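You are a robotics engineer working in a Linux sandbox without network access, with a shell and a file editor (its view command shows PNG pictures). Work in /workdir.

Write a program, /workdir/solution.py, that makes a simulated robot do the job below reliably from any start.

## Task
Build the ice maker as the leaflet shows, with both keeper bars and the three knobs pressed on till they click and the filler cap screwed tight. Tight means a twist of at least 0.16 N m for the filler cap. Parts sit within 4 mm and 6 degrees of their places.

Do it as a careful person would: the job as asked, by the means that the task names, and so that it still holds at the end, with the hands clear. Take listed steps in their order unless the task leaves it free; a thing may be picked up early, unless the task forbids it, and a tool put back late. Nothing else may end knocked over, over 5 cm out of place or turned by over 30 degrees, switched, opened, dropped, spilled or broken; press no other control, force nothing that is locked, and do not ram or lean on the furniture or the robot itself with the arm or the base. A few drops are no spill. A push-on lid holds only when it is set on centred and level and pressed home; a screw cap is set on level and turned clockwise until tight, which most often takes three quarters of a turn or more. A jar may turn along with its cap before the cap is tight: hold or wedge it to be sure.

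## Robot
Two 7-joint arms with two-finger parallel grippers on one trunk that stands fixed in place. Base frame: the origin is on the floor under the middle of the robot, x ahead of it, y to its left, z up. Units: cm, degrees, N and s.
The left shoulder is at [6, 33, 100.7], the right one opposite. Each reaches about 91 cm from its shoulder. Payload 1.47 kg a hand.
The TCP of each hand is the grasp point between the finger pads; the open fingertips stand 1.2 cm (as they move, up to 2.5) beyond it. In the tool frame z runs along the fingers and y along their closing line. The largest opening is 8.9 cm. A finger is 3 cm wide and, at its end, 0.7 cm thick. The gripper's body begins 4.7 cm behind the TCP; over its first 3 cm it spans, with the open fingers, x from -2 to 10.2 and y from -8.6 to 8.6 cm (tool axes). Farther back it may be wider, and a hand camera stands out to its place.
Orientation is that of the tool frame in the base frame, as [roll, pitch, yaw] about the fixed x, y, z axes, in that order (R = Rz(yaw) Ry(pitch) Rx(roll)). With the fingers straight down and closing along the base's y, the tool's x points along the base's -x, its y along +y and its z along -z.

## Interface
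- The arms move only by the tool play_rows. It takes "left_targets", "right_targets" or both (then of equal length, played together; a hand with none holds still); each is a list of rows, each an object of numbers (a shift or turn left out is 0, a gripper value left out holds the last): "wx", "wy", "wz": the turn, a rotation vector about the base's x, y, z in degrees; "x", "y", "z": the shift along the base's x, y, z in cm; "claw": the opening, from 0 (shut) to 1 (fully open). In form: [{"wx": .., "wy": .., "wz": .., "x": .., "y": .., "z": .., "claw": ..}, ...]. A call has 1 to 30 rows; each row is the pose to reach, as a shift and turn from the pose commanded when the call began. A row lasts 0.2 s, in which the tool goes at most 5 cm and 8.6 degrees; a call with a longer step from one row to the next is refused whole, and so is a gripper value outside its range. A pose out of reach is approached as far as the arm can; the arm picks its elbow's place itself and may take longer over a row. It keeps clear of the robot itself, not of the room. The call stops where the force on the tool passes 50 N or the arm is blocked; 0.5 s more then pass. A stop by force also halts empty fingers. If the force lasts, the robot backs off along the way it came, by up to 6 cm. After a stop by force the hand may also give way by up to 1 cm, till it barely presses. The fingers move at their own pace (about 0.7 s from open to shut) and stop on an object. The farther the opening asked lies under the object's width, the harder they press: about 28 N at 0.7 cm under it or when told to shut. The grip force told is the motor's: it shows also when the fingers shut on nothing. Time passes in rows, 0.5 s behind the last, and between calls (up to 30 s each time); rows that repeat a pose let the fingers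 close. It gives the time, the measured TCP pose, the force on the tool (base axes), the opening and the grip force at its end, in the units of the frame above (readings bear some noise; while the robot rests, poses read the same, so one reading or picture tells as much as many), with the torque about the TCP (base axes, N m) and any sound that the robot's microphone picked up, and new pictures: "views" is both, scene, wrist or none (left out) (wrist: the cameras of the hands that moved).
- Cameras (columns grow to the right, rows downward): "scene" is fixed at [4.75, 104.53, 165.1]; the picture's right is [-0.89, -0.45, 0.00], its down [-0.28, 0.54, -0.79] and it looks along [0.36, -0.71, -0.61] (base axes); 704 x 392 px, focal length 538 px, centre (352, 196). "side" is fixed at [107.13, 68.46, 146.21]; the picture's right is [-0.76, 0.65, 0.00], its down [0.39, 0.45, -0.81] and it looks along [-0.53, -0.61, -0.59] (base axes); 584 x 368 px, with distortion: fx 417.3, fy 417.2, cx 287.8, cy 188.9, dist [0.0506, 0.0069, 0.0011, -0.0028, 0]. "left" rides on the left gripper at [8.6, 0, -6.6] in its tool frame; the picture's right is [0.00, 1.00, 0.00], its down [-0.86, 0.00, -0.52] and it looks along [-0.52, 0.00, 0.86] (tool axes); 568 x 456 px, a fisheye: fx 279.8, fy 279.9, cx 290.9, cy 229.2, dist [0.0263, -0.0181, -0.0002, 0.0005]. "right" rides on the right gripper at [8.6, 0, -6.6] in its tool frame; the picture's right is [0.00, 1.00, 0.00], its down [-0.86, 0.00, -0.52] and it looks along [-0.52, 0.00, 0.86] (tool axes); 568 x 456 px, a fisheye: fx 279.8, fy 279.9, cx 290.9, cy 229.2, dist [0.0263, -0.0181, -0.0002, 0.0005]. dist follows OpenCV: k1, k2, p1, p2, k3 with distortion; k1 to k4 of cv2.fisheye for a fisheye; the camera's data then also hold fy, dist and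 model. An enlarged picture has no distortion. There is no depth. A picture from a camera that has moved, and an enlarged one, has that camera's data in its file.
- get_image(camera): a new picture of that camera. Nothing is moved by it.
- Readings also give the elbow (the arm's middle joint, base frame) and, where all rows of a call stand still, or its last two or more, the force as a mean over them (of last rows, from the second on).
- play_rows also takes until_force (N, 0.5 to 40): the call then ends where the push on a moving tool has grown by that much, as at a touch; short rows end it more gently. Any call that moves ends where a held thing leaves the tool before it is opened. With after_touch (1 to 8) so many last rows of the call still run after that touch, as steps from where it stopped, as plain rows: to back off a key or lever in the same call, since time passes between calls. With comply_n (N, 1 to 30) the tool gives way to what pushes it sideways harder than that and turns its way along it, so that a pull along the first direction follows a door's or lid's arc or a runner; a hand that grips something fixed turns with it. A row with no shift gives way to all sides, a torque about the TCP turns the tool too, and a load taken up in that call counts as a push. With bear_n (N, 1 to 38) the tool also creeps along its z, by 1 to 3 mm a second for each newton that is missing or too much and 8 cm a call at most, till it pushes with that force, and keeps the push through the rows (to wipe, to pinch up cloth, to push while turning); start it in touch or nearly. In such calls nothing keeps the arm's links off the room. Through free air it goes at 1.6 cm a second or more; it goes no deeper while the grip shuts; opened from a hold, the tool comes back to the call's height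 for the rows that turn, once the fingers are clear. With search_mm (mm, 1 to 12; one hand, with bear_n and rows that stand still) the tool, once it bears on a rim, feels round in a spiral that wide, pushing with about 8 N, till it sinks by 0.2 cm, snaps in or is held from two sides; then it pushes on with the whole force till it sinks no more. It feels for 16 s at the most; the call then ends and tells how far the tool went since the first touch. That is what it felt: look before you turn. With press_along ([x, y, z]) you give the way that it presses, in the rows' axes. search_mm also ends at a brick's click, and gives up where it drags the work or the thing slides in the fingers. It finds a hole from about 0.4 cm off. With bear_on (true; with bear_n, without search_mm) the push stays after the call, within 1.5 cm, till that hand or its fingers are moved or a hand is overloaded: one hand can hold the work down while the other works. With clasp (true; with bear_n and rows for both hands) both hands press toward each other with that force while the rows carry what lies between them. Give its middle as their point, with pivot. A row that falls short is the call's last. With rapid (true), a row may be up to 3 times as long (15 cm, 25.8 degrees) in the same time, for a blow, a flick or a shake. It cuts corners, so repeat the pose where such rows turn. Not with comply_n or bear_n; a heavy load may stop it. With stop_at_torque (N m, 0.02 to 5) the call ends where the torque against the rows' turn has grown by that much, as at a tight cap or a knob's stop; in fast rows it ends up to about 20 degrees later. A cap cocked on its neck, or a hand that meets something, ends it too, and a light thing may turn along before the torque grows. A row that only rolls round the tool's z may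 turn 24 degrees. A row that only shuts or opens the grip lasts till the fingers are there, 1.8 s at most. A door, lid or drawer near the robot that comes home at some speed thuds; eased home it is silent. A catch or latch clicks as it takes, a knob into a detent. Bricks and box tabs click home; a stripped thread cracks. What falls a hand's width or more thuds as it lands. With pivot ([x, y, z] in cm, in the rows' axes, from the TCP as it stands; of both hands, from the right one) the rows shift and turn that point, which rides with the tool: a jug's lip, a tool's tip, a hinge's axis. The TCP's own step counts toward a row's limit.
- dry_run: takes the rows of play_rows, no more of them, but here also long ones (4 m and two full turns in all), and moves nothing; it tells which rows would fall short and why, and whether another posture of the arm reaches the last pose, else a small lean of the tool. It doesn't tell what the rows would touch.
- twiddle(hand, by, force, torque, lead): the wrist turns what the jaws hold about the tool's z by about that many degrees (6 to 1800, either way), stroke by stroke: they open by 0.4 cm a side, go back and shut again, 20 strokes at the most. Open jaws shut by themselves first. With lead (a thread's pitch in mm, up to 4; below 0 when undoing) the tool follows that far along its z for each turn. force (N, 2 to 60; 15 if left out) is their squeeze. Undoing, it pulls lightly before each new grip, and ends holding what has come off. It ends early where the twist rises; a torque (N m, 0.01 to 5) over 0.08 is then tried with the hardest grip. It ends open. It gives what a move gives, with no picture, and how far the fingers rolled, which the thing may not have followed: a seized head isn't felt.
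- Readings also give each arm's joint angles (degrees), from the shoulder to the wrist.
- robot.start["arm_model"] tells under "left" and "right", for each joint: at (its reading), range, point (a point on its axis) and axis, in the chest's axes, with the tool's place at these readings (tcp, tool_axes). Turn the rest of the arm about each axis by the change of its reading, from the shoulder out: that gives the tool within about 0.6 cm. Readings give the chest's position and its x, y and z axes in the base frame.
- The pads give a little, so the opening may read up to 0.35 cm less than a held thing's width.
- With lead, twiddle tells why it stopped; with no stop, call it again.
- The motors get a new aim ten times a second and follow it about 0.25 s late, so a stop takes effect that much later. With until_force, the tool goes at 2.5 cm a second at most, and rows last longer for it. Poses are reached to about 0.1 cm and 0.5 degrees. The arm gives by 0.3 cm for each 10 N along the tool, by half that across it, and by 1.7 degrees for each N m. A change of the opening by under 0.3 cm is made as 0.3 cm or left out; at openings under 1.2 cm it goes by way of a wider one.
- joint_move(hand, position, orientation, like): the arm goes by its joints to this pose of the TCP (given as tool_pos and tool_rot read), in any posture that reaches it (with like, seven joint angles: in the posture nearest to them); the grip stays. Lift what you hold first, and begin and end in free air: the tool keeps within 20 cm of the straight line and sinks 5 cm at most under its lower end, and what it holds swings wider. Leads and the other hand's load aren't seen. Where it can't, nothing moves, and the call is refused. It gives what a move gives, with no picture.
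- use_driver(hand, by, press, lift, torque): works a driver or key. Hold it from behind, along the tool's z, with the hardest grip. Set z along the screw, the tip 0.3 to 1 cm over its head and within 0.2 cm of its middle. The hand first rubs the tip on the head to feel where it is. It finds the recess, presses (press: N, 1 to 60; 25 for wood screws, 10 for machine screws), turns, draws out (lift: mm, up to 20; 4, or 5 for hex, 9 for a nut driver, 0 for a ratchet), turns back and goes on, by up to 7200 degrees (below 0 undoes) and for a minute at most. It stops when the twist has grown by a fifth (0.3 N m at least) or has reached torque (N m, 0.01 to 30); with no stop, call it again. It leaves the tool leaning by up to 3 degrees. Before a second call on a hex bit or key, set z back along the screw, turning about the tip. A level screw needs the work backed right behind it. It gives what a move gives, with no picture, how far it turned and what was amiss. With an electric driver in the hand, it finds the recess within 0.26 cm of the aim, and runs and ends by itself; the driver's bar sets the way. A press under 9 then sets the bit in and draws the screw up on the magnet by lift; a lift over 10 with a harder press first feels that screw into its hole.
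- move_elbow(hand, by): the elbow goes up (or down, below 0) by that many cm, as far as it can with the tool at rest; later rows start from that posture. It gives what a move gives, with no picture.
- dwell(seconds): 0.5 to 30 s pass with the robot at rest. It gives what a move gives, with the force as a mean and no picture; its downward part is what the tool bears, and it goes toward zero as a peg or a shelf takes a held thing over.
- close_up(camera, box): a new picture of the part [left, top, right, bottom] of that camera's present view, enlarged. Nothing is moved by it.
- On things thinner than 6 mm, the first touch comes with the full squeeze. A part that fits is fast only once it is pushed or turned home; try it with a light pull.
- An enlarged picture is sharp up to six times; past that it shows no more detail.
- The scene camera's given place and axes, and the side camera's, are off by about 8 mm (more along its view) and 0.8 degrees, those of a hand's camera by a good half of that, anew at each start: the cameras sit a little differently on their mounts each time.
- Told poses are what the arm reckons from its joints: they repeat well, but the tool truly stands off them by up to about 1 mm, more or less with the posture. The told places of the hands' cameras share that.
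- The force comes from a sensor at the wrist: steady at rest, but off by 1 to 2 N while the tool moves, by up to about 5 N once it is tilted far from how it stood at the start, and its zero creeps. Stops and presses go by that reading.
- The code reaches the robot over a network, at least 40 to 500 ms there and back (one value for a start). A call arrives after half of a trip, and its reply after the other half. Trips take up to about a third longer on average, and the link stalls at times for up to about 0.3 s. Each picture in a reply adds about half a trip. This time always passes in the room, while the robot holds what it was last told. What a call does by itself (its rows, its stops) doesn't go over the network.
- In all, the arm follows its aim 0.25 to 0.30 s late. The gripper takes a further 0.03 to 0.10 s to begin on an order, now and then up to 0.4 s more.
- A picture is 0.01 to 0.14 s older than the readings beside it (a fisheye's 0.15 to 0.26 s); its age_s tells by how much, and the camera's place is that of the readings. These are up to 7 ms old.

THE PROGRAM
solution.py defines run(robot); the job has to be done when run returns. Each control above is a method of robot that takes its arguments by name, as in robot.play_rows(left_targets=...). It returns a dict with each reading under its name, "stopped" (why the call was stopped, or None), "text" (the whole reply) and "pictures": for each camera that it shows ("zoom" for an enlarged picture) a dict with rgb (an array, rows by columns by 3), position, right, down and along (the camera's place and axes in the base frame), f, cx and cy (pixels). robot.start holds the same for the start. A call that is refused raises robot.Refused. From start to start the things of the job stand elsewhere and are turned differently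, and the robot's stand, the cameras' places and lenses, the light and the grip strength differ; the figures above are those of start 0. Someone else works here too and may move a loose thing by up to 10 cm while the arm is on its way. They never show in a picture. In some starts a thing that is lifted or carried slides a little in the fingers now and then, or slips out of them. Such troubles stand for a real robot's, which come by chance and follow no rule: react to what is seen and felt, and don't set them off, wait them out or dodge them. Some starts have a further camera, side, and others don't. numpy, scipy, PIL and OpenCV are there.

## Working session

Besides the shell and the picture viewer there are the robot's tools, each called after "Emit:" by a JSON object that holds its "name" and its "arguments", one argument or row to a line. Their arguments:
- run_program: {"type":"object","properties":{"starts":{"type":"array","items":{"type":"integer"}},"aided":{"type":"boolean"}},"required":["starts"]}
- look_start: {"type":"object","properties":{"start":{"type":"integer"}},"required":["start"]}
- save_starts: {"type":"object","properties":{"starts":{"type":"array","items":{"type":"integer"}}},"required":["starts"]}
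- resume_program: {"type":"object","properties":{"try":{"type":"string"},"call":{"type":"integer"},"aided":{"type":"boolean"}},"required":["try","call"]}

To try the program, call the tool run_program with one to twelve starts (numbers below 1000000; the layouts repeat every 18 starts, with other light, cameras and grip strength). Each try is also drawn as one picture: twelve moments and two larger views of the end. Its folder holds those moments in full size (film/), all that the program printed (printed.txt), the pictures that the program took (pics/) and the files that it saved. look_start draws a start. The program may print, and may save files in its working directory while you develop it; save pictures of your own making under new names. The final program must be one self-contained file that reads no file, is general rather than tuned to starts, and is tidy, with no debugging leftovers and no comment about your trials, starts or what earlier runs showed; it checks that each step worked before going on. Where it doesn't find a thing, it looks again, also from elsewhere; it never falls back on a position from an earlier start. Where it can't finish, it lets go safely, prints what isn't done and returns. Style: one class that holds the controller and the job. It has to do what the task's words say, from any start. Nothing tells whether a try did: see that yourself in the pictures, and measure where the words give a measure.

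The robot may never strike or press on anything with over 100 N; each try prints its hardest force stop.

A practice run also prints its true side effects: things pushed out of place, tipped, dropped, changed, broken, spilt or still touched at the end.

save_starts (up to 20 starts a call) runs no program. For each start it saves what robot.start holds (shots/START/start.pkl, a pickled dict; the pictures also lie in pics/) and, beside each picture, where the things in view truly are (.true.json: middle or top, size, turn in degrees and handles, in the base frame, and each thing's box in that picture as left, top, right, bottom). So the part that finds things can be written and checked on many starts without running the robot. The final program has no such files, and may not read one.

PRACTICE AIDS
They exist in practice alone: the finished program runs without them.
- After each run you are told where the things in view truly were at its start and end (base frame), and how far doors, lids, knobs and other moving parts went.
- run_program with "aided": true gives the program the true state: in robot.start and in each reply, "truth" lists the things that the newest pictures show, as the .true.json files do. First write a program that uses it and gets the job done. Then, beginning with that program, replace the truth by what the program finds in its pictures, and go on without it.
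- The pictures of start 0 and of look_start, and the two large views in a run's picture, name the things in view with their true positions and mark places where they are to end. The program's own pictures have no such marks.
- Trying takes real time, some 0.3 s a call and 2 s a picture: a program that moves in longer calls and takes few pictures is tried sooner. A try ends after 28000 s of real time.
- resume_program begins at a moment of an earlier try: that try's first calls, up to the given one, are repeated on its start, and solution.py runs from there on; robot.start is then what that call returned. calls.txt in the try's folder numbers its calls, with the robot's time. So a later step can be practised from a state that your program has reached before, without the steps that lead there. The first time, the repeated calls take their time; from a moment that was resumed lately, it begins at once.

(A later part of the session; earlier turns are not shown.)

```bash
cd /workdir; cat > show_truth.py <<'E'
import json,glob,sys,pickle
for s in range(18):
    th={}
    L=[]
    for f in sorted(glob.glob(f'shots/{s}/pics/*.true.json')):
        for t in json.load(open(f))['things']:
            k=(t['name'],tuple(t['centre']))
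            if k not in th: th[k]=t
    d=pickle.load(open(f'shots/{s}/start.pkl','rb'))
    print('START',s,list(d['pictures'].keys()),d['left_tool_pos'],d['right_tool_pos'],d['left_tool_rot'],d['right_tool_rot'], d.get('chest position'))
    for k,t in sorted(th.items()):
        print('   ',t['name'],t['centre'],t['size'],t['yaw'],t['tilt'],t['foot_top_z'],{a:b for a,b in t.items() if a not in('name','centre','size','yaw','tilt','foot_top_z','box')} or '')
E
python3 show_truth.py; python3 -c "
import pickle
d=pickle.load(open('/workdir/shots/0/start.pkl','rb'))
for k,v in d.items():
    if k!='pictures': print(k,':',v)
print({k:(v if k!='rgb' else v.shape) for k,v in d['pictures']['left'].items()})
"
```

```text
START 0 ['scene', 'right', 'left', 'side'] [38.66, 6.33, 112.67] [35.62, -29.52, 109.33] [180.0, 0.0, -180.0] [-180.0, -0.2, -179.7] [0.01, 0.02, 100.7]
    filler cap [47.7, -35.5, 76.1] [5.0, 5.0, 3.1] 9.0 13 [73.9, 78.2] 
    ice drawer [58.3, 41.4, 77.0] [20.0, 14.6, 4.4] -98.0 0 [74.8, 79.2] 
    ice maker cover [73.4, 32.4, 76.8] [22.0, 14.8, 4.1] -99.0 0 [74.8, 78.9] 
    ice maker frame [63.7, 5.3, 80.0] [21.2, 14.0, 12.0] -37.0 0 [74.0, 86.0] 
    ice tray [73.1, -23.0, 76.5] [5.6, 3.5, 16.1] -90.0 90 [74.8, 78.3] 
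    ice tray [73.1, -14.2, 76.5] [5.6, 3.5, 16.1] -90.0 90 [74.8, 78.3] 
    ice tray [73.2, -31.8, 76.5] [5.6, 3.5, 16.1] -90.0 90 [74.8, 78.3] 
    keeper bar [57.4, -23.0, 75.4] [20.0, 1.4, 1.2] -90.0 0 [74.8, 76.0] 
    keeper bar [61.6, -23.0, 75.4] [20.0, 1.4, 1.2] -90.0 0 [74.8, 76.0] 
    twist knob [51.2, -22.4, 76.2] [2.7, 2.7, 2.2] -90.0 90 [74.8, 77.5] 
    twist knob [51.2, -16.8, 76.2] [2.7, 2.7, 2.2] -90.0 90 [74.8, 77.5] 
    twist knob [51.2, -11.2, 76.2] [2.7, 2.7, 2.2] -90.0 90 [74.8, 77.5] 
    water strainer [47.2, -27.4, 75.9] [4.0, 4.0, 3.0] -172.0 22 [73.7, 78.1] 
START 1 ['scene', 'right', 'left', 'side'] [49.94, 9.65, 103.47] [50.01, -34.64, 109.37] [180.0, 0.0, -179.9] [-179.9, 0.0, -179.9] [0.01, 0.0, 100.7]
    filler cap [35.0, -29.8, 76.3] [5.0, 5.0, 3.1] -170.0 0 [74.8, 77.9] 
    ice drawer [41.3, 43.6, 77.0] [20.0, 14.6, 4.4] 98.0 0 [74.8, 79.2] 
    ice maker cover [59.6, 35.6, 76.8] [22.0, 14.8, 4.1] -95.0 0 [74.8, 78.9] 
    ice maker frame [51.2, 10.7, 80.0] [21.2, 14.0, 12.0] -25.0 0 [74.0, 86.0] 
    ice maker leaflet [83.5, 14.9, 87.3] [42.0, 19.3, 26.5] -95.0 0 [74.0, 100.5] 
    ice maker parts board [50.0, -18.0, 74.5] [28.0, 33.0, 1.1] -90.0 0 [74.0, 75.1] 
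    ice maker top board [50.7, 36.4, 74.4] [24.0, 33.0, 0.8] -95.0 0 [74.0, 74.8] 
    ice tray [58.1, -18.0, 76.5] [5.6, 3.5, 16.1] -90.0 90 [74.8, 78.3] 
    ice tray [58.1, -9.2, 76.5] [5.6, 3.5, 16.1] -90.0 90 [74.8, 78.3] 
    ice tray [58.2, -26.8, 76.5] [5.6, 3.5, 16.1] -90.0 90 [74.8, 78.3] 
    keeper bar [42.4, -18.0, 75.4] [20.0, 1.4, 1.2] -90.0 0 [74.8, 76.0] 
    keeper bar [46.6, -18.0, 75.4] [20.0, 1.4, 1.2] -90.0 0 [74.8, 76.0] 
    twist knob [36.2, -17.4, 76.2] [2.7, 2.7, 2.2] -90.0 90 [74.8, 77.5] 
    twist knob [36.2, -11.8, 76.2] [2.7, 2.7, 2.2] -90.0 90 [74.8, 77.5] 
    twist knob [36.2, -6.2, 76.2] [2.7, 2.7, 2.2] -90.0 90 [74.8, 77.5] 
    water strainer [36.5, -23.0, 76.3] [4.0, 4.0, 3.0] -90.0 0 [74.8, 77.8] 
START 2 ['scene', 'right', 'left', 'side'] [38.18, 8.88, 111.32] [38.95, -25.0, 111.38] [-179.9, 0.0, -179.9] [180.0, 0.0, 180.0] [-0.01, 0.01, 100.72]
    filler cap [48.5, -35.5, 76.1] [5.0, 5.0, 3.1] 174.0 13 [73.8, 78.4] 
    ice drawer [53.5, 36.0, 77.0] [20.0, 14.6, 4.4] -91.0 0 [74.8, 79.2] 
    ice maker cover [73.6, 31.8, 76.8] [22.0, 14.8, 4.1] 94.0 3 [74.0, 79.5] 
    ice maker frame [65.1, 5.6, 80.0] [21.2, 14.0, 12.0] -12.0 0 [74.0, 86.0] 
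    ice tray [73.1, -13.7, 76.5] [5.6, 3.5, 16.1] -89.0 90 [74.8, 78.3] 
    ice tray [73.2, -22.5, 76.5] [5.6, 3.5, 16.1] -89.0 90 [74.8, 78.3] 
    ice tray [73.4, -31.3, 76.5] [5.6, 3.5, 16.1] -89.0 90 [74.8, 78.3] 
    keeper bar [57.5, -22.7, 75.4] [20.0, 1.4, 1.2] -89.0 0 [74.8, 76.0] 
    keeper bar [61.7, -22.7, 75.4] [20.0, 1.4, 1.2] -89.0 0 [74.8, 76.0] 
    twist knob [51.2, -16.6, 76.2] [2.7, 2.7, 2.2] -89.0 90 [74.8, 77.5] 
    twist knob [51.2, -11.0, 76.2] [2.7, 2.7, 2.2] -89.0 90 [74.8, 77.5] 
    twist knob [51.3, -22.2, 76.2] [2.7, 2.7, 2.2] -89.0 90 [74.8, 77.5] 
    water strainer [51.7, -27.8, 76.3] [4.0, 4.0, 3.0] -89.0 0 [74.8, 77.8] 
START 3 ['scene', 'right', 'left', 'side'] [38.37, 7.76, 108.79] [45.01, -40.1, 109.58] [180.0, 0.0, -180.0] [-180.0, 0.1, 180.0] [0.0, 0.0, 100.69]
    filler cap [41.5, -34.4, 76.3] [5.0, 5.0, 3.1] -90.0 0 [74.8, 77.9] 
    ice drawer [47.3, 34.0, 77.0] [20.0, 14.6, 4.4] -93.0 0 [74.8, 79.2] 
    ice maker cover [65.2, 32.9, 76.8] [22.0, 14.8, 4.1] -93.0 0 [74.8, 78.9] 
    ice maker frame [54.8, 4.8, 80.0] [21.2, 14.0, 12.0] -1.0 0 [74.0, 86.0] 
    ice maker parts board [55.0, -23.0, 74.5] [28.0, 33.0, 1.1] -90.0 0 [74.0, 75.1] 
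    ice tray [63.1, -31.8, 76.5] [5.6, 3.5, 16.1] -90.0 90 [74.8, 78.3] 
    ice tray [63.1, -23.0, 76.5] [5.6, 3.5, 16.1] -90.0 90 [74.8, 78.3] 
    ice tray [63.1, -14.2, 76.5] [5.6, 3.5, 16.1] -90.0 90 [74.8, 78.3] 
    keeper bar [47.4, -23.0, 75.4] [20.0, 1.4, 1.2] -90.0 0 [74.8, 76.0] 
    keeper bar [51.6, -23.0, 75.4] [20.0, 1.4, 1.2] -90.0 0 [74.8, 76.0] 
    twist knob [41.2, -22.4, 76.2] [2.7, 2.7, 2.2] -90.0 90 [74.8, 77.5] 
    twist knob [41.2, -16.8, 76.2] [2.7, 2.7, 2.2] -90.0 90 [74.8, 77.5] 
    twist knob [41.2, -11.2, 76.2] [2.7, 2.7, 2.2] -90.0 90 [74.8, 77.5] 
    water strainer [41.5, -28.0, 76.3] [4.0, 4.0, 3.0] -90.0 0 [74.8, 77.8] 
START 4 ['scene', 'right', 'left', 'side'] [37.48, 11.38, 107.62] [39.26, -24.45, 110.58] [179.9, 0.0, -180.0] [-180.0, 0.0, -180.0] [0.02, 0.01, 100.69]
    filler cap [46.5, -29.4, 76.3] [5.0, 5.0, 3.1] -90.0 0 [74.8, 77.9] 
    ice drawer [51.4, 43.9, 77.0] [20.0, 14.6, 4.4] -100.0 0 [74.8, 79.2] 
    ice maker cover [69.1, 40.8, 76.8] [22.0, 14.8, 4.1] -100.0 0 [74.8, 78.9] 
    ice maker frame [64.6, 16.3, 80.0] [21.2, 14.0, 12.0] -4.0 0 [74.0, 86.0] 
    ice maker parts board [60.0, -18.0, 74.5] [28.0, 33.0, 1.1] -90.0 0 [74.0, 75.1] 
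    ice tray [68.1, -18.0, 76.5] [5.6, 3.5, 16.1] -90.0 90 [74.8, 78.3] 
    ice tray [68.1, -9.2, 76.5] [5.6, 3.5, 16.1] -90.0 90 [74.8, 78.3] 
    ice tray [68.2, -26.8, 76.5] [5.6, 3.5, 16.1] -90.0 90 [74.8, 78.3] 
    keeper bar [52.8, -8.6, 75.4] [20.0, 1.4, 1.2] -94.0 0 [74.8, 76.0] 
    keeper bar [56.6, -18.0, 75.4] [20.0, 1.4, 1.2] -90.0 0 [74.8, 76.0] 
    twist knob [46.2, -17.4, 76.2] [2.7, 2.7, 2.2] -90.0 90 [74.8, 77.5] 
    twist knob [46.2, -11.8, 76.2] [2.7, 2.7, 2.2] -90.0 90 [74.8, 77.5] 
    twist knob [46.2, -6.2, 76.2] [2.7, 2.7, 2.2] -90.0 90 [74.8, 77.5] 
    water strainer [46.5, -23.0, 76.3] [4.0, 4.0, 3.0] -90.0 0 [74.8, 77.8] 
START 5 ['scene', 'right', 'left', 'side'] [38.3, 7.73, 111.87] [39.48, -24.13, 109.48] [180.0, 0.1, 179.9] [-180.0, 0.0, -179.9] [0.0, -0.0, 100.71]
    filler cap [41.5, -29.4, 76.3] [5.0, 5.0, 3.1] -90.0 0 [74.8, 77.9] 
    ice drawer [46.5, 35.7, 77.0] [20.0, 14.6, 4.4] -90.0 0 [74.8, 79.2] 
    ice maker cover [67.5, 33.7, 76.8] [22.0, 14.8, 4.1] -90.0 0 [74.8, 78.9] 
    ice maker frame [58.6, 8.7, 80.0] [21.2, 14.0, 12.0] 85.0 0 [74.0, 86.0] 
    ice maker parts board [55.0, -18.0, 74.5] [28.0, 33.0, 1.1] -90.0 0 [74.0, 75.1] 
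    ice tray [63.1, -18.0, 76.5] [5.6, 3.5, 16.1] -90.0 90 [74.8, 78.3] 
    ice tray [63.1, -9.2, 76.5] [5.6, 3.5, 16.1] -90.0 90 [74.8, 78.3] 
    ice tray [63.2, -26.8, 76.5] [5.6, 3.5, 16.1] -90.0 90 [74.8, 78.3] 
    keeper bar [48.1, -25.5, 75.4] [20.0, 1.4, 1.2] -85.0 0 [74.8, 76.0] 
    keeper bar [51.6, -18.0, 75.4] [20.0, 1.4, 1.2] -90.0 0 [74.8, 76.0] 
    twist knob [41.2, -17.4, 76.2] [2.7, 2.7, 2.2] -90.0 90 [74.8, 77.5] 
    twist knob [41.2, -11.8, 76.2] [2.7, 2.7, 2.2] -90.0 90 [74.8, 77.5] 
    twist knob [41.2, -6.2, 76.2] [2.7, 2.7, 2.2] -90.0 90 [74.8, 77.5] 
    water strainer [41.5, -23.0, 76.3] [4.0, 4.0, 3.0] -90.0 0 [74.8, 77.8] 
START 6 ['scene', 'right', 'left', 'side'] [37.65, 10.72, 106.66] [37.55, -27.04, 107.31] [-180.0, 0.0, -179.9] [180.0, -0.1, 179.9] [0.01, -0.0, 100.7]
    filler cap [47.3, -30.4, 76.3] [5.0, 5.0, 3.1] -87.0 0 [74.8, 77.9] 
    ice drawer [53.2, 41.0, 77.0] [20.0, 14.6, 4.4] -91.0 0 [74.8, 79.2] 
    ice maker cover [71.1, 40.7, 76.8] [22.0, 14.8, 4.1] -91.0 0 [74.8, 78.9] 
    ice maker frame [62.6, 9.7, 80.0] [21.2, 14.0, 12.0] -18.0 0 [74.0, 86.0] 
    ice maker parts board [60.1, -18.2, 74.5] [28.0, 33.0, 1.1] -87.0 0 [74.0, 75.1] 
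    ice tray [67.7, -9.0, 76.5] [5.6, 3.5, 16.1] -87.0 90 [74.8, 78.3] 
    ice tray [68.2, -17.8, 76.5] [5.6, 3.5, 16.1] -87.0 90 [74.8, 78.3] 
    ice tray [68.7, -26.5, 76.5] [5.6, 3.5, 16.1] -87.0 90 [74.8, 78.3] 
    keeper bar [52.5, -18.7, 75.4] [20.0, 1.4, 1.2] -87.0 0 [74.8, 76.0] 
    keeper bar [56.7, -18.4, 75.4] [20.0, 1.4, 1.2] -87.0 0 [74.8, 76.0] 
    twist knob [45.7, -7.2, 76.2] [2.7, 2.7, 2.2] -87.0 90 [74.8, 77.5] 
    twist knob [46.0, -12.8, 76.2] [2.7, 2.7, 2.2] -87.0 90 [74.8, 77.5] 
    twist knob [46.3, -18.4, 76.2] [2.7, 2.7, 2.2] -87.0 90 [74.8, 77.5] 
    water strainer [46.9, -24.0, 76.3] [4.0, 4.0, 3.0] -87.0 0 [74.8, 77.8] 
START 7 ['scene', 'right', 'left', 'side'] [46.25, 2.49, 102.12] [42.95, -31.66, 106.62] [180.0, 0.0, -179.6] [-179.9, 0.0, -179.9] [-0.0, -0.0, 100.7]
    filler cap [47.4, -40.4, 76.1] [5.0, 5.0, 3.1] 14.0 15 [73.9, 78.3] 
    ice drawer [55.1, 29.8, 77.0] [20.0, 14.6, 4.4] -87.0 0 [74.8, 79.2] 
    ice maker cover [73.0, 30.7, 76.8] [22.0, 14.8, 4.1] -87.0 0 [74.8, 78.9] 
    ice maker frame [71.9, 2.6, 80.0] [21.2, 14.0, 12.0] -37.0 0 [74.0, 86.0] 
    ice maker parts board [64.3, -28.2, 74.5] [28.0, 33.0, 1.1] -86.0 0 [74.0, 75.1] 
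    ice maker top board [64.1, 30.3, 74.4] [24.0, 33.0, 0.8] -87.0 0 [74.0, 74.8] 
    ice tray [71.8, -18.9, 76.5] [5.6, 3.5, 16.1] -86.0 90 [74.8, 78.3] 
    ice tray [72.4, -27.6, 76.5] [5.6, 3.5, 16.1] -86.0 90 [74.8, 78.3] 
    ice tray [73.0, -36.4, 76.5] [5.6, 3.5, 16.1] -86.0 90 [74.8, 78.3] 
    keeper bar [56.7, -28.6, 75.4] [20.0, 1.4, 1.2] -86.0 0 [74.8, 76.0] 
    keeper bar [60.9, -28.4, 75.4] [20.0, 1.4, 1.2] -86.0 0 [74.8, 76.0] 
    twist knob [49.8, -17.3, 76.2] [2.7, 2.7, 2.2] -86.0 90 [74.8, 77.5] 
    twist knob [50.1, -22.8, 76.2] [2.7, 2.7, 2.2] -86.0 90 [74.8, 77.5] 
    twist knob [50.5, -28.4, 76.2] [2.7, 2.7, 2.2] -86.0 90 [74.8, 77.5] 
    water strainer [51.1, -34.0, 76.3] [4.0, 4.0, 3.0] -86.0 0 [74.8, 77.8] 
START 8 ['scene', 'right', 'left', 'side'] [38.08, 9.14, 107.95] [39.41, -24.35, 110.23] [-179.9, 0.0, -179.8] [179.9, 0.0, -180.0] [0.0, 0.0, 100.69]
    filler cap [46.5, -29.4, 76.3] [5.0, 5.0, 3.1] -90.0 0 [74.8, 77.9] 
    ice drawer [52.9, 41.2, 77.0] [20.0, 14.6, 4.4] 175.0 0 [74.8, 79.2] 
    ice maker cover [71.6, 38.4, 76.8] [22.0, 14.8, 4.1] -95.0 0 [74.8, 78.9] 
    ice maker frame [60.6, 9.5, 80.0] [21.2, 14.0, 12.0] 94.0 0 [74.0, 86.0] 
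    ice maker parts board [60.0, -18.0, 74.5] [28.0, 33.0, 1.1] -90.0 0 [74.0, 75.1] 
    ice tray [68.1, -18.0, 76.5] [5.6, 3.5, 16.1] -90.0 90 [74.8, 78.3] 
    ice tray [68.1, -9.2, 76.5] [5.6, 3.5, 16.1] -90.0 90 [74.8, 78.3] 
    ice tray [68.2, -26.8, 76.5] [5.6, 3.5, 16.1] -90.0 90 [74.8, 78.3] 
    keeper bar [52.4, -18.0, 75.4] [20.0, 1.4, 1.2] -90.0 0 [74.8, 76.0] 
    keeper bar [56.6, -18.0, 75.4] [20.0, 1.4, 1.2] -90.0 0 [74.8, 76.0] 
    twist knob [46.2, -17.4, 76.2] [2.7, 2.7, 2.2] -90.0 90 [74.8, 77.5] 
    twist knob [46.2, -11.8, 76.2] [2.7, 2.7, 2.2] -90.0 90 [74.8, 77.5] 
    twist knob [46.2, -6.2, 76.2] [2.7, 2.7, 2.2] -90.0 90 [74.8, 77.5] 
    water strainer [46.5, -23.0, 76.3] [4.0, 4.0, 3.0] -90.0 0 [74.8, 77.8] 
START 9 ['scene', 'right', 'left', 'side'] [50.06, 8.66, 106.87] [38.66, -25.46, 112.07] [-180.0, 0.0, -180.0] [-180.0, 0.0, -179.9] [0.01, -0.01, 100.71]
    filler cap [50.7, -29.2, 76.3] [5.0, 5.0, 3.1] -90.0 0 [74.8, 77.9] 
    ice drawer [56.5, 43.0, 77.0] [20.0, 14.6, 4.4] 80.0 0 [74.8, 79.2] 
    ice maker cover [76.1, 40.8, 76.8] [22.0, 14.8, 4.1] -93.0 0 [74.8, 78.9] 
    ice maker frame [68.5, 12.6, 80.0] [21.2, 14.0, 12.0] -48.0 0 [74.0, 86.0] 
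    ice maker parts board [64.1, -17.7, 74.5] [28.0, 33.0, 1.1] -90.0 0 [74.0, 75.1] 
    ice tray [72.2, -8.8, 76.5] [5.6, 3.5, 16.1] -90.0 90 [74.8, 78.3] 
    ice tray [72.3, -26.4, 76.5] [5.6, 3.5, 16.1] -90.0 90 [74.8, 78.3] 
    ice tray [72.3, -17.6, 76.5] [5.6, 3.5, 16.1] -90.0 90 [74.8, 78.3] 
    keeper bar [56.5, -17.7, 75.4] [20.0, 1.4, 1.2] -90.0 0 [74.8, 76.0] 
    keeper bar [60.7, -17.7, 75.4] [20.0, 1.4, 1.2] -90.0 0 [74.8, 76.0] 
    twist knob [50.2, -6.0, 76.2] [2.7, 2.7, 2.2] -90.0 90 [74.8, 77.5] 
    twist knob [50.3, -17.2, 76.2] [2.7, 2.7, 2.2] -90.0 90 [74.8, 77.5] 
    twist knob [50.3, -11.6, 76.2] [2.7, 2.7, 2.2] -90.0 90 [74.8, 77.5] 
    water strainer [50.7, -22.8, 76.3] [4.0, 4.0, 3.0] -90.0 0 [74.8, 77.8] 
START 10 ['scene', 'right', 'left', 'side'] [38.06, 9.18, 109.7] [39.53, -24.11, 106.75] [180.0, 0.0, -179.9] [180.0, 0.0, -179.9] [0.0, -0.02, 100.7]
    filler cap [50.9, -30.3, 76.3] [5.0, 5.0, 3.1] -87.0 0 [74.8, 77.9] 
    ice drawer [54.0, 41.9, 77.0] [20.0, 14.6, 4.4] 83.0 0 [74.8, 79.2] 
    ice maker cover [74.8, 37.3, 76.8] [22.0, 14.8, 4.1] -89.0 0 [74.8, 78.9] 
    ice maker frame [66.9, 12.3, 80.0] [21.2, 14.0, 12.0] -85.0 0 [74.0, 86.0] 
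    ice maker parts board [63.8, -18.2, 74.5] [28.0, 33.0, 1.1] -87.0 0 [74.0, 75.1] 
    ice tray [71.4, -9.0, 76.5] [5.6, 3.5, 16.1] -87.0 90 [74.8, 78.3] 
    ice tray [71.9, -17.8, 76.5] [5.6, 3.5, 16.1] -87.0 90 [74.8, 78.3] 
    ice tray [72.4, -26.5, 76.5] [5.6, 3.5, 16.1] -87.0 90 [74.8, 78.3] 
    keeper bar [56.2, -18.6, 75.4] [20.0, 1.4, 1.2] -87.0 0 [74.8, 76.0] 
    keeper bar [60.4, -18.4, 75.4] [20.0, 1.4, 1.2] -87.0 0 [74.8, 76.0] 
    twist knob [49.4, -7.2, 76.2] [2.7, 2.7, 2.2] -87.0 90 [74.8, 77.5] 
    twist knob [49.7, -12.8, 76.2] [2.7, 2.7, 2.2] -87.0 90 [74.8, 77.5] 
    twist knob [50.0, -18.4, 76.2] [2.7, 2.7, 2.2] -87.0 90 [74.8, 77.5] 
    water strainer [50.6, -23.9, 76.3] [4.0, 4.0, 3.0] -87.0 0 [74.8, 77.8] 
START 11 ['scene', 'right', 'left', 'side'] [45.88, 6.25, 110.89] [38.81, -25.19, 109.39] [179.9, 0.1, -179.8] [180.0, 0.0, -179.9] [0.0, -0.02, 100.71]
    filler cap [50.3, -35.0, 76.3] [5.0, 5.0, 3.1] -88.0 0 [74.8, 77.9] 
    ice drawer [53.2, 25.2, 77.0] [20.0, 14.6, 4.4] -91.0 0 [74.8, 79.2] 
    ice maker cover [73.9, 35.0, 76.8] [22.0, 14.8, 4.1] -90.0 0 [74.8, 78.9] 
    ice maker frame [71.3, 6.6, 80.0] [21.2, 14.0, 12.0] 96.0 0 [74.0, 86.0] 
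    ice maker parts board [63.4, -23.2, 74.5] [28.0, 33.0, 1.1] -88.0 0 [74.0, 75.1] 
    ice tray [71.3, -14.1, 76.5] [5.6, 3.5, 16.1] -88.0 90 [74.8, 78.3] 
    ice tray [71.6, -22.9, 76.5] [5.6, 3.5, 16.1] -88.0 90 [74.8, 78.3] 
    ice tray [71.9, -31.7, 76.5] [5.6, 3.5, 16.1] -88.0 90 [74.8, 78.3] 
    keeper bar [55.9, -23.4, 75.4] [20.0, 1.4, 1.2] -88.0 0 [74.8, 76.0] 
    keeper bar [60.0, -23.3, 75.4] [20.0, 1.4, 1.2] -88.0 0 [74.8, 76.0] 
    twist knob [49.3, -11.8, 76.2] [2.7, 2.7, 2.2] -88.0 90 [74.8, 77.5] 
    twist knob [49.5, -17.4, 76.2] [2.7, 2.7, 2.2] -88.0 90 [74.8, 77.5] 
    twist knob [49.6, -23.0, 76.2] [2.7, 2.7, 2.2] -88.0 90 [74.8, 77.5] 
    water strainer [50.1, -28.6, 76.3] [4.0, 4.0, 3.0] -88.0 0 [74.8, 77.8] 
START 12 ['scene', 'right', 'left', 'side'] [46.04, 4.67, 99.92] [38.03, -36.84, 108.51] [180.0, 0.0, -180.0] [180.0, 0.0, 180.0] [0.01, -0.0, 100.72]
    filler cap [36.5, -39.4, 76.3] [5.0, 5.0, 3.1] -90.0 0 [74.8, 77.9] 
    ice drawer [37.4, 35.2, 77.0] [20.0, 14.6, 4.4] 96.0 0 [74.8, 79.2] 
    ice maker cover [58.6, 29.7, 76.8] [22.0, 14.8, 4.1] -5.0 0 [74.8, 78.9] 
    ice maker frame [49.9, 5.8, 80.0] [21.2, 14.0, 12.0] 38.0 0 [74.0, 86.0] 
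    ice maker leaflet [82.7, -6.6, 87.3] [42.0, 19.3, 26.5] -80.0 0 [74.0, 100.5] 
    ice maker parts board [50.0, -28.0, 74.5] [28.0, 33.0, 1.1] -90.0 0 [74.0, 75.1] 
    ice maker top board [49.1, 34.4, 74.4] [24.0, 33.0, 0.8] -93.0 0 [74.0, 74.8] 
    ice tray [58.1, -36.8, 76.5] [5.6, 3.5, 16.1] -90.0 90 [74.8, 78.3] 
    ice tray [58.1, -28.0, 76.5] [5.6, 3.5, 16.1] -90.0 90 [74.8, 78.3] 
    ice tray [58.1, -19.2, 76.5] [5.6, 3.5, 16.1] -90.0 90 [74.8, 78.3] 
    keeper bar [41.8, -17.8, 75.4] [20.0, 1.4, 1.2] 95.0 0 [74.8, 76.0] 
    keeper bar [46.6, -28.0, 75.4] [20.0, 1.4, 1.2] -90.0 0 [74.8, 76.0] 
    twist knob [36.2, -27.4, 76.2] [2.7, 2.7, 2.2] -90.0 90 [74.8, 77.5] 
    twist knob [36.2, -21.8, 76.2] [2.7, 2.7, 2.2] -90.0 90 [74.8, 77.5] 
    twist knob [36.2, -16.2, 76.2] [2.7, 2.7, 2.2] -90.0 90 [74.8, 77.5] 
    water strainer [36.5, -33.0, 76.3] [4.0, 4.0, 3.0] -90.0 0 [74.8, 77.8] 
START 13 ['scene', 'right', 'left', 'side'] [46.27, 2.28, 105.92] [35.84, -36.5, 112.45] [-179.9, 0.2, 180.0] [179.9, 0.0, 179.7] [0.0, 0.01, 100.7]
    filler cap [36.5, -34.4, 76.3] [5.0, 5.0, 3.1] -90.0 0 [74.8, 77.9] 
    ice drawer [38.6, 40.3, 77.0] [20.0, 14.6, 4.4] -109.0 0 [74.8, 79.2] 
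    ice maker cover [60.4, 31.8, 76.8] [22.0, 14.8, 4.1] -93.0 0 [74.8, 78.9] 
    ice maker frame [47.2, 5.3, 80.0] [21.2, 14.0, 12.0] -154.0 0 [74.0, 86.0] 
    ice maker leaflet [84.3, 1.5, 87.3] [42.0, 19.3, 26.5] -79.0 0 [74.0, 100.5] 
    ice maker parts board [50.0, -23.0, 74.5] [28.0, 33.0, 1.1] -90.0 0 [74.0, 75.1] 
    ice maker top board [51.5, 32.3, 74.4] [24.0, 33.0, 0.8] -93.0 0 [74.0, 74.8] 
    ice tray [58.1, -31.8, 76.5] [5.6, 3.5, 16.1] -90.0 90 [74.8, 78.3] 
    ice tray [58.1, -23.0, 76.5] [5.6, 3.5, 16.1] -90.0 90 [74.8, 78.3] 
    ice tray [58.1, -14.2, 76.5] [5.6, 3.5, 16.1] -90.0 90 [74.8, 78.3] 
    keeper bar [41.8, -29.8, 75.4] [20.0, 1.4, 1.2] 86.0 0 [74.8, 76.0] 
    keeper bar [46.6, -23.0, 75.4] [20.0, 1.4, 1.2] -90.0 0 [74.8, 76.0] 
    twist knob [36.2, -22.4, 76.2] [2.7, 2.7, 2.2] -90.0 90 [74.8, 77.5] 
    twist knob [36.2, -16.8, 76.2] [2.7, 2.7, 2.2] -90.0 90 [74.8, 77.5] 
    twist knob [36.2, -11.2, 76.2] [2.7, 2.7, 2.2] -90.0 90 [74.8, 77.5] 
    water strainer [36.5, -28.0, 76.3] [4.0, 4.0, 3.0] -90.0 0 [74.8, 77.8] 
START 14 ['scene', 'right', 'left', 'side'] [49.68, 7.76, 110.68] [47.21, -36.78, 103.2] [180.0, 0.0, -180.0] [-180.0, 0.0, 180.0] [-0.0, -0.03, 100.69]
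    filler cap [35.5, -29.7, 76.1] [5.0, 5.0, 3.1] 71.0 14 [73.8, 78.4] 
    ice drawer [37.1, 49.2, 77.0] [20.0, 14.6, 4.4] -111.0 0 [74.8, 79.2] 
    ice maker cover [60.8, 40.9, 76.8] [22.0, 14.8, 4.1] -91.0 0 [74.8, 78.9] 
    ice maker frame [54.1, 10.7, 80.0] [21.2, 14.0, 12.0] -101.0 0 [74.0, 86.0] 
    ice maker leaflet [84.1, 11.6, 87.3] [42.0, 19.3, 26.5] -88.0 0 [74.0, 100.5] 
    ice maker parts board [52.9, -17.6, 74.5] [28.0, 33.0, 1.1] -90.0 0 [74.0, 75.1] 
    ice tray [61.0, -26.4, 76.5] [5.6, 3.5, 16.1] -90.0 90 [74.8, 78.3] 
    ice tray [61.0, -17.6, 76.5] [5.6, 3.5, 16.1] -90.0 90 [74.8, 78.3] 
    ice tray [61.0, -8.8, 76.5] [5.6, 3.5, 16.1] -90.0 90 [74.8, 78.3] 
    keeper bar [45.3, -17.6, 75.4] [20.0, 1.4, 1.2] -90.0 0 [74.8, 76.0] 
    keeper bar [49.5, -17.6, 75.4] [20.0, 1.4, 1.2] -90.0 0 [74.8, 76.0] 
    twist knob [39.1, -17.0, 76.2] [2.7, 2.7, 2.2] -90.0 90 [74.8, 77.5] 
    twist knob [39.1, -11.4, 76.2] [2.7, 2.7, 2.2] -90.0 90 [74.8, 77.5] 
    twist knob [39.1, -5.8, 76.2] [2.7, 2.7, 2.2] -90.0 90 [74.8, 77.5] 
    water strainer [39.4, -22.6, 76.3] [4.0, 4.0, 3.0] -90.0 0 [74.8, 77.8] 
START 15 ['scene', 'right', 'left', 'side'] [37.31, 11.91, 110.01] [34.66, -18.12, 110.25] [180.0, 0.0, -179.9] [-179.9, 0.0, -179.9] [0.0, 0.01, 100.7]
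    filler cap [37.5, -30.1, 76.3] [5.0, 5.0, 3.1] -87.0 0 [74.8, 77.9] 
    ice drawer [37.2, 46.1, 77.0] [20.0, 14.6, 4.4] 82.0 0 [74.8, 79.2] 
    ice maker cover [61.9, 39.1, 76.7] [22.0, 14.8, 4.1] 83.0 3 [74.0, 79.5] 
    ice maker frame [56.2, 13.3, 80.0] [21.2, 14.0, 12.0] 90.0 0 [74.0, 86.0] 
    ice maker parts board [50.3, -18.0, 74.5] [28.0, 33.0, 1.1] -87.0 0 [74.0, 75.1] 
    ice tray [58.0, -8.7, 76.5] [5.6, 3.5, 16.1] -87.0 90 [74.8, 78.3] 
    ice tray [58.5, -17.5, 76.5] [5.6, 3.5, 16.1] -87.0 90 [74.8, 78.3] 
    ice tray [58.9, -26.3, 76.5] [5.6, 3.5, 16.1] -87.0 90 [74.8, 78.3] 
    keeper bar [41.6, -11.4, 75.4] [20.0, 1.4, 1.2] 92.0 0 [74.8, 76.0] 
    keeper bar [47.0, -18.1, 75.4] [20.0, 1.4, 1.2] -87.0 0 [74.8, 76.0] 
    twist knob [35.9, -6.9, 76.2] [2.7, 2.7, 2.2] -87.0 90 [74.8, 77.5] 
    twist knob [36.2, -12.5, 76.2] [2.7, 2.7, 2.2] -87.0 90 [74.8, 77.5] 
    twist knob [36.5, -18.1, 76.2] [2.7, 2.7, 2.2] -87.0 90 [74.8, 77.5] 
    water strainer [37.1, -23.7, 76.3] [4.0, 4.0, 3.0] -87.0 0 [74.8, 77.8] 
START 16 ['scene', 'right', 'left', 'side'] [46.22, 2.61, 103.18] [39.76, -34.74, 110.54] [179.9, 0.0, -180.0] [-180.0, 0.0, -180.0] [0.02, -0.0, 100.7]
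    filler cap [36.5, -34.4, 76.3] [5.0, 5.0, 3.1] -90.0 0 [74.8, 77.9] 
    ice drawer [42.2, 33.0, 77.0] [20.0, 14.6, 4.4] -89.0 0 [74.8, 79.2] 
    ice maker cover [60.1, 33.3, 76.8] [22.0, 14.8, 4.1] -89.0 0 [74.8, 78.9] 
    ice maker frame [54.2, 5.6, 80.0] [21.2, 14.0, 12.0] -130.0 0 [74.0, 86.0] 
    ice maker leaflet [84.3, 12.9, 87.3] [42.0, 19.3, 26.5] -98.0 0 [74.0, 100.5] 
    ice maker parts board [50.0, -23.0, 74.5] [28.0, 33.0, 1.1] -90.0 0 [74.0, 75.1] 
    ice maker top board [51.2, 33.2, 74.4] [24.0, 33.0, 0.8] -89.0 0 [74.0, 74.8] 
    ice tray [58.1, -31.8, 76.5] [5.6, 3.5, 16.1] -90.0 90 [74.8, 78.3] 
    ice tray [58.1, -23.0, 76.5] [5.6, 3.5, 16.1] -90.0 90 [74.8, 78.3] 
    ice tray [58.1, -14.2, 76.5] [5.6, 3.5, 16.1] -90.0 90 [74.8, 78.3] 
    keeper bar [42.4, -23.0, 75.4] [20.0, 1.4, 1.2] -90.0 0 [74.8, 76.0] 
    keeper bar [46.6, -23.0, 75.4] [20.0, 1.4, 1.2] -90.0 0 [74.8, 76.0] 
    twist knob [36.2, -22.4, 76.2] [2.7, 2.7, 2.2] -90.0 90 [74.8, 77.5] 
    twist knob [36.2, -16.8, 76.2] [2.7, 2.7, 2.2] -90.0 90 [74.8, 77.5] 
    twist knob [36.2, -11.2, 76.2] [2.7, 2.7, 2.2] -90.0 90 [74.8, 77.5] 
    water strainer [36.5, -28.0, 76.3] [4.0, 4.0, 3.0] -90.0 0 [74.8, 77.8] 
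START 17 ['scene', 'right', 'left', 'side'] [39.02, 3.14, 104.71] [45.84, -34.16, 105.92] [180.0, 0.0, -180.0] [180.0, 0.0, 180.0] [-0.0, -0.0, 100.7]
    filler cap [46.5, -34.4, 76.3] [5.0, 5.0, 3.1] -90.0 0 [74.8, 77.9] 
    ice drawer [52.5, 38.8, 77.0] [20.0, 14.6, 4.4] -104.0 0 [74.8, 79.2] 
    ice maker cover [69.9, 34.4, 76.8] [22.0, 14.8, 4.1] -104.0 0 [74.8, 78.9] 
    ice maker frame [58.7, 6.3, 80.0] [21.2, 14.0, 12.0] -19.0 0 [74.0, 86.0] 
    ice maker parts board [60.0, -23.0, 74.5] [28.0, 33.0, 1.1] -90.0 0 [74.0, 75.1] 
    ice tray [68.1, -31.8, 76.5] [5.6, 3.5, 16.1] -90.0 90 [74.8, 78.3] 
    ice tray [68.1, -23.0, 76.5] [5.6, 3.5, 16.1] -90.0 90 [74.8, 78.3] 
    ice tray [68.1, -14.2, 76.5] [5.6, 3.5, 16.1] -90.0 90 [74.8, 78.3] 
    keeper bar [52.4, -23.0, 75.4] [20.0, 1.4, 1.2] -90.0 0 [74.8, 76.0] 
    keeper bar [56.6, -23.0, 75.4] [20.0, 1.4, 1.2] -90.0 0 [74.8, 76.0] 
    twist knob [46.2, -22.4, 76.2] [2.7, 2.7, 2.2] -90.0 90 [74.8, 77.5] 
    twist knob [46.2, -16.8, 76.2] [2.7, 2.7, 2.2] -90.0 90 [74.8, 77.5] 
    twist knob [46.2, -11.2, 76.2] [2.7, 2.7, 2.2] -90.0 90 [74.8, 77.5] 
    water strainer [46.5, -28.0, 76.3] [4.0, 4.0, 3.0] -90.0 0 [74.8, 77.8] 
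stopped : None
text : t: 0.0
left_tool_pos: [38.66, 6.33, 112.67]
left_tool_rot: [180.0, 0.0, -180.0]
left_contact_force: [0.0, 0.0, 0.0]
left_torque: [0.0, 0.0, 0.0]
left_gripper_width: 8.87
left_grasp_force: 0.0
left_joint angles: [32.8, -10.0, 5.7, 101.4, 1.0, 88.5, -141.6]
left_elbow: [5.82, 32.49, 130.48]
right_tool_pos: [35.62, -29.52, 109.33]
right_tool_rot: [-180.0, -0.2, -179.7]
right_contact_force: [0.0, 0.0, 0.0]
right_torque: [0.0, 0.0, 0.0]
right_gripper_width: 8.87
right_grasp_force: 0.0
right_joint angles: [-56.1, -50.0, 37.1, 125.0, 27.7, 97.7, 153.5]
right_elbow: [-2.4, -14.8, 122.7]
chest position: [0.01, 0.02, 100.7]
chest axes: [[1.0, 0.0004, 0.0], [-0.0004, 1.0, 0.0], [0.0, 0.0, 1.0]]
t : 0.0
left_tool_pos : [38.66, 6.33, 112.67]
left_tool_rot : [180.0, 0.0, -180.0]
left_contact_force : [0.0, 0.0, 0.0]
left_torque : [0.0, 0.0, 0.0]
left_gripper_width : 8.87
left_grasp_force : 0.0
left_joint angles : [32.8, -10.0, 5.7, 101.4, 1.0, 88.5, -141.6]
left_elbow : [5.82, 32.49, 130.48]
right_tool_pos : [35.62, -29.52, 109.33]
right_tool_rot : [-180.0, -0.2, -179.7]
right_contact_force : [0.0, 0.0, 0.0]
right_torque : [0.0, 0.0, 0.0]
right_gripper_width : 8.87
right_grasp_force : 0.0
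right_joint angles : [-56.1, -50.0, 37.1, 125.0, 27.7, 97.7, 153.5]
right_elbow : [-2.4, -14.8, 122.7]
chest position : [0.01, 0.02, 100.7]
chest axes : [[1.0, 0.0004, 0.0], [-0.0004, 1.0, 0.0], [0.0, 0.0, 1.0]]
arm_model : {'left': {'at': [32.81, -9.99, 5.67, 101.4, 0.99, 88.52, -141.6], 'range': [[-175.0, 175.0], [-116.0, 118.0], [-175.0, 175.0], [-3.0, 181.0], [-175.0, 175.0], [-95.0, 178.0], [-175.0, 175.0]], 'point': [[6.0, 33.0, 0.0], [6.0, 33.0, 0.0], [1.73, 35.76, 28.86], [5.77, 32.53, 29.76], [32.68, 11.05, 36.64], [32.68, 11.05, 36.64], [38.64, 6.33, 26.94]], 'axis': [[0.0, 0.0, -1.0], [0.5419, 0.8404, 0.0], [0.1458, -0.094, -0.9848], [0.6211, 0.7836, 0.0172], [-0.7837, 0.6206, 0.0253], [0.6208, 0.7839, -0.0001], [-0.0003, 0.0004, 1.0]], 'slides': [False, False, False, False, False, False, False], 'tcp': [38.65, 6.32, 11.96], 'tool_axes': [[-1.0, -0.0005, -0.0003], [-0.0005, 1.0, -0.0004], [0.0003, -0.0004, -1.0]]}, 'right': {'at': [-56.11, -49.99, 37.11, 125.01, 27.73, 97.72, 153.55], 'range': [[-175.0, 175.0], [-116.0, 118.0], [-175.0, 175.0], [-3.0, 181.0], [-175.0, 175.0], [-95.0, 178.0], [-175.0, 175.0]], 'point': [[6.0, -33.0, 0.0], [6.0, -33.0, 0.0], [-6.51, -14.37, 18.84], [-2.38, -14.84, 22.04], [28.86, -26.19, 33.35], [28.86, -26.19, 33.35], [35.65, -29.55, 23.62]], 'axis': [[0.0, 0.0, 1.0], [0.8301, 0.5576, 0.0], [-0.4271, 0.6358, 0.6429], [0.4458, 0.7667, -0.4621], [0.8894, -0.4378, 0.1315], [0.4418, 0.8971, -0.0009], [-0.003, 0.0004, -1.0]], 'slides': [False, False, False, False, False, False, False], 'tcp': [35.61, -29.54, 8.64], 'tool_axes': [[-1.0, -0.0041, 0.003], [-0.0041, 1.0, 0.0004], [-0.003, 0.0004, -1.0]]}}
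{'position': array([ 30.  ,   6.25, 119.29]), 'right': array([-2.2e-03,  1.0e+00,  9.0e-04]), 'down': array([0.8564, 0.0015, 0.5164]), 'along': array([ 0.5164,  0.0019, -0.8564]), 'f': 279.8, 'cx': 290.9, 'cy': 229.2, 'fy': 279.9, 'dist': array([ 0.0263, -0.0181, -0.0002,  0.0005]), 'model': 'fisheye', 'age_s': 0.204, 'rgb': (456, 568, 3)}
```

```bash
cd /workdir; cat > sheet.py <<'E'
import sys
from PIL import Image, ImageDraw
def sheet(files,out,cols=3,scale=1.0,labels=None):
    ims=[Image.open(f).convert('RGB') if isinstance(f,str) else Image.fromarray(f) for f in files]
    ims=[i.resize((int(i.width*scale),int(i.height*scale)),Image.LANCZOS) for i in ims]
    w=max(i.width for i in ims);h=max(i.height for i in ims)
    rows=(len(ims)+cols-1)//cols
    S=Image.new('RGB',(w*cols,h*rows))
    d=ImageDraw.Draw(S)
    for k,i in enumerate(ims):
        S.paste(i,((k%cols)*w,(k//cols)*h))
        l=labels[k] if labels else (files[k][-28:] if isinstance(files[k],str) else str(k))
        d.text(((k%cols)*w+3,(k//cols)*h+3),l,fill=(255,255,0))
    S.save(out)
if __name__=='__main__':
    sheet(sys.argv[4:],sys.argv[1],int(sys.argv[2]),float(sys.argv[3]))
E
mkdir -p v; python3 sheet.py v/s1.png 3 1 $(for s in 1 2 3 4 5 6 7 8 9; do echo shots/$s/pics/000_left.png; done);  python3 sheet.py v/s2.png 3 1 $(for s in 10 11 12 13 14 15 16 17 0; do echo shots/$s/pics/000_left.png; done)
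cat > solution.py <<'E'
def run(robot):
    robot.close_up(camera='scene', box=[140,45,300,215])
    robot.close_up(camera='scene', box=[270,130,380,240])
    robot.close_up(camera='scene', box=[170,200,320,345])
    robot.close_up(camera='side', box=[195,175,315,275])
    robot.close_up(camera='side', box=[115,135,275,245])
    robot.close_up(camera='left', box=[200,190,370,350])
    robot.close_up(camera='right', box=[220,180,420,360])
E
```

```text
(no output)
```

View /workdir/v/s1.png

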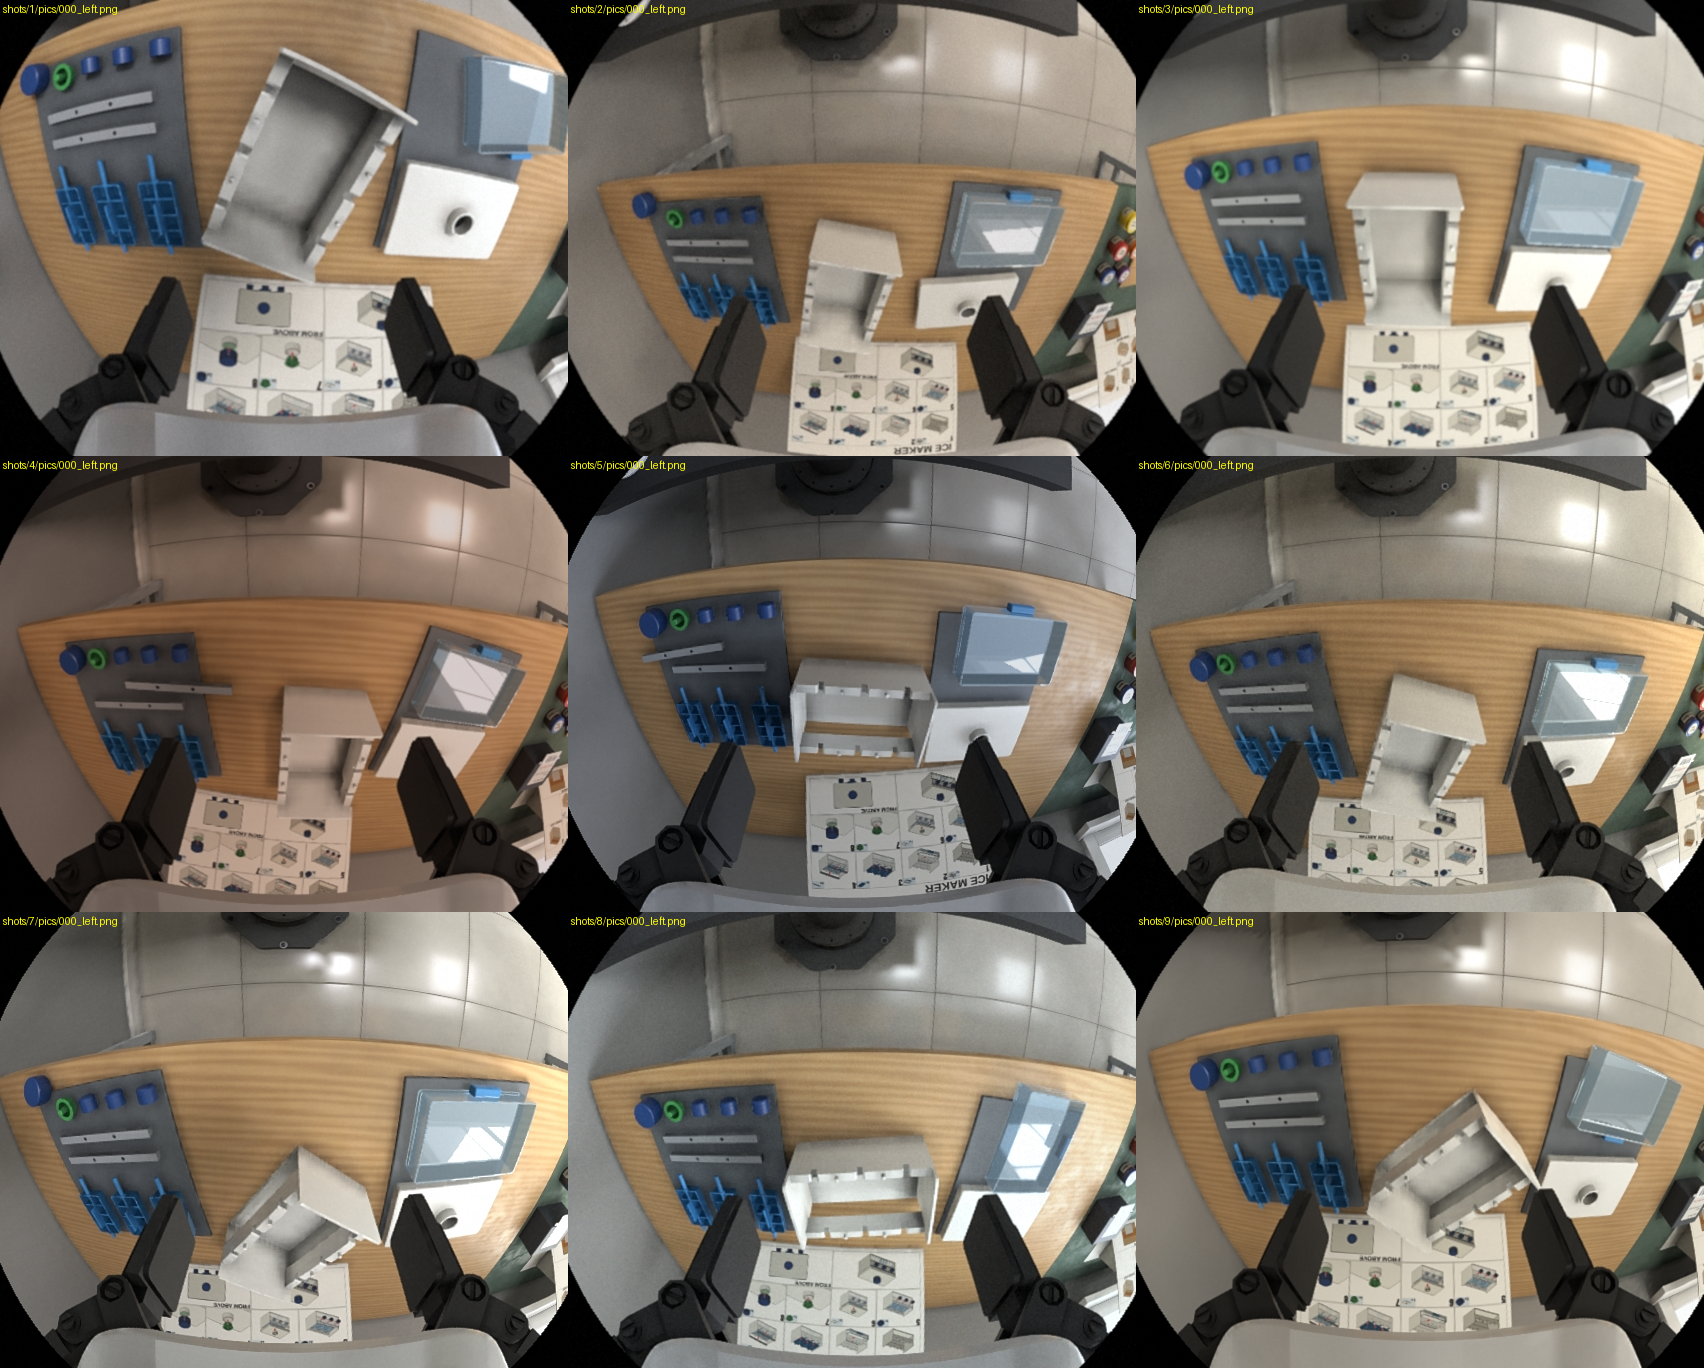

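Emit:
{"name": "run_program", "arguments": {
  "starts": [0],
  "aided": true
}}

```text
start 0: the program ran to its end; ended at 2 s after 7 calls; force stops 0; side effects: none; picture: runs/002_start0/film.png
truly, at the start (base frame, cm): ice maker frame middle [63.7, 5.3, 80.0], turned -37.0 degrees; ice drawer middle [58.3, 41.4, 77.0], turned -98.0 degrees; ice tray middle [73.1, -14.2, 76.5], turned -90.0 degrees; ice tray middle [73.1, -23.0, 76.5], turned -90.0 degrees; ice tray middle [73.2, -31.8, 76.5], turned -90.0 degrees; ice maker cover middle [73.4, 32.4, 76.8], turned -99.0 degrees; water strainer middle [47.2, -27.4, 75.9], turned -172.0 degrees; keeper bar middle [61.6, -23.0, 75.4], turned -90.0 degrees; keeper bar middle [57.4, -23.0, 75.4], turned -90.0 degrees; twist knob middle [51.2, -11.2, 76.2], turned -90.0 degrees; twist knob middle [51.2, -16.8, 76.2], turned -90.0 degrees; twist knob middle [51.2, -22.4, 76.2], turned -90.0 degrees; filler cap middle [47.7, -35.5, 76.1], turned 9.0 degrees
truly, at the end (base frame, cm): ice maker frame middle [63.7, 5.3, 80.0], turned -37.0 degrees; ice drawer middle [58.3, 41.4, 77.0], turned -98.0 degrees; ice tray middle [73.1, -14.2, 76.5], turned -90.0 degrees; ice tray middle [73.1, -23.0, 76.5], turned -90.0 degrees; ice tray middle [73.2, -31.8, 76.5], turned -90.0 degrees; ice maker cover middle [73.4, 32.4, 76.8], turned -99.0 degrees; water strainer middle [47.2, -27.4, 75.9], turned -172.0 degrees; keeper bar middle [61.6, -23.0, 75.4], turned -90.0 degrees; keeper bar middle [57.4, -23.0, 75.4], turned -90.0 degrees; twist knob middle [51.2, -11.2, 76.2], turned -90.0 degrees; twist knob middle [51.2, -16.8, 76.2], turned -90.0 degrees; twist knob middle [51.2, -22.4,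 76.2], turned -90.0 degrees; filler cap middle [47.7, -35.5, 76.1], turned 9.0 degrees
```

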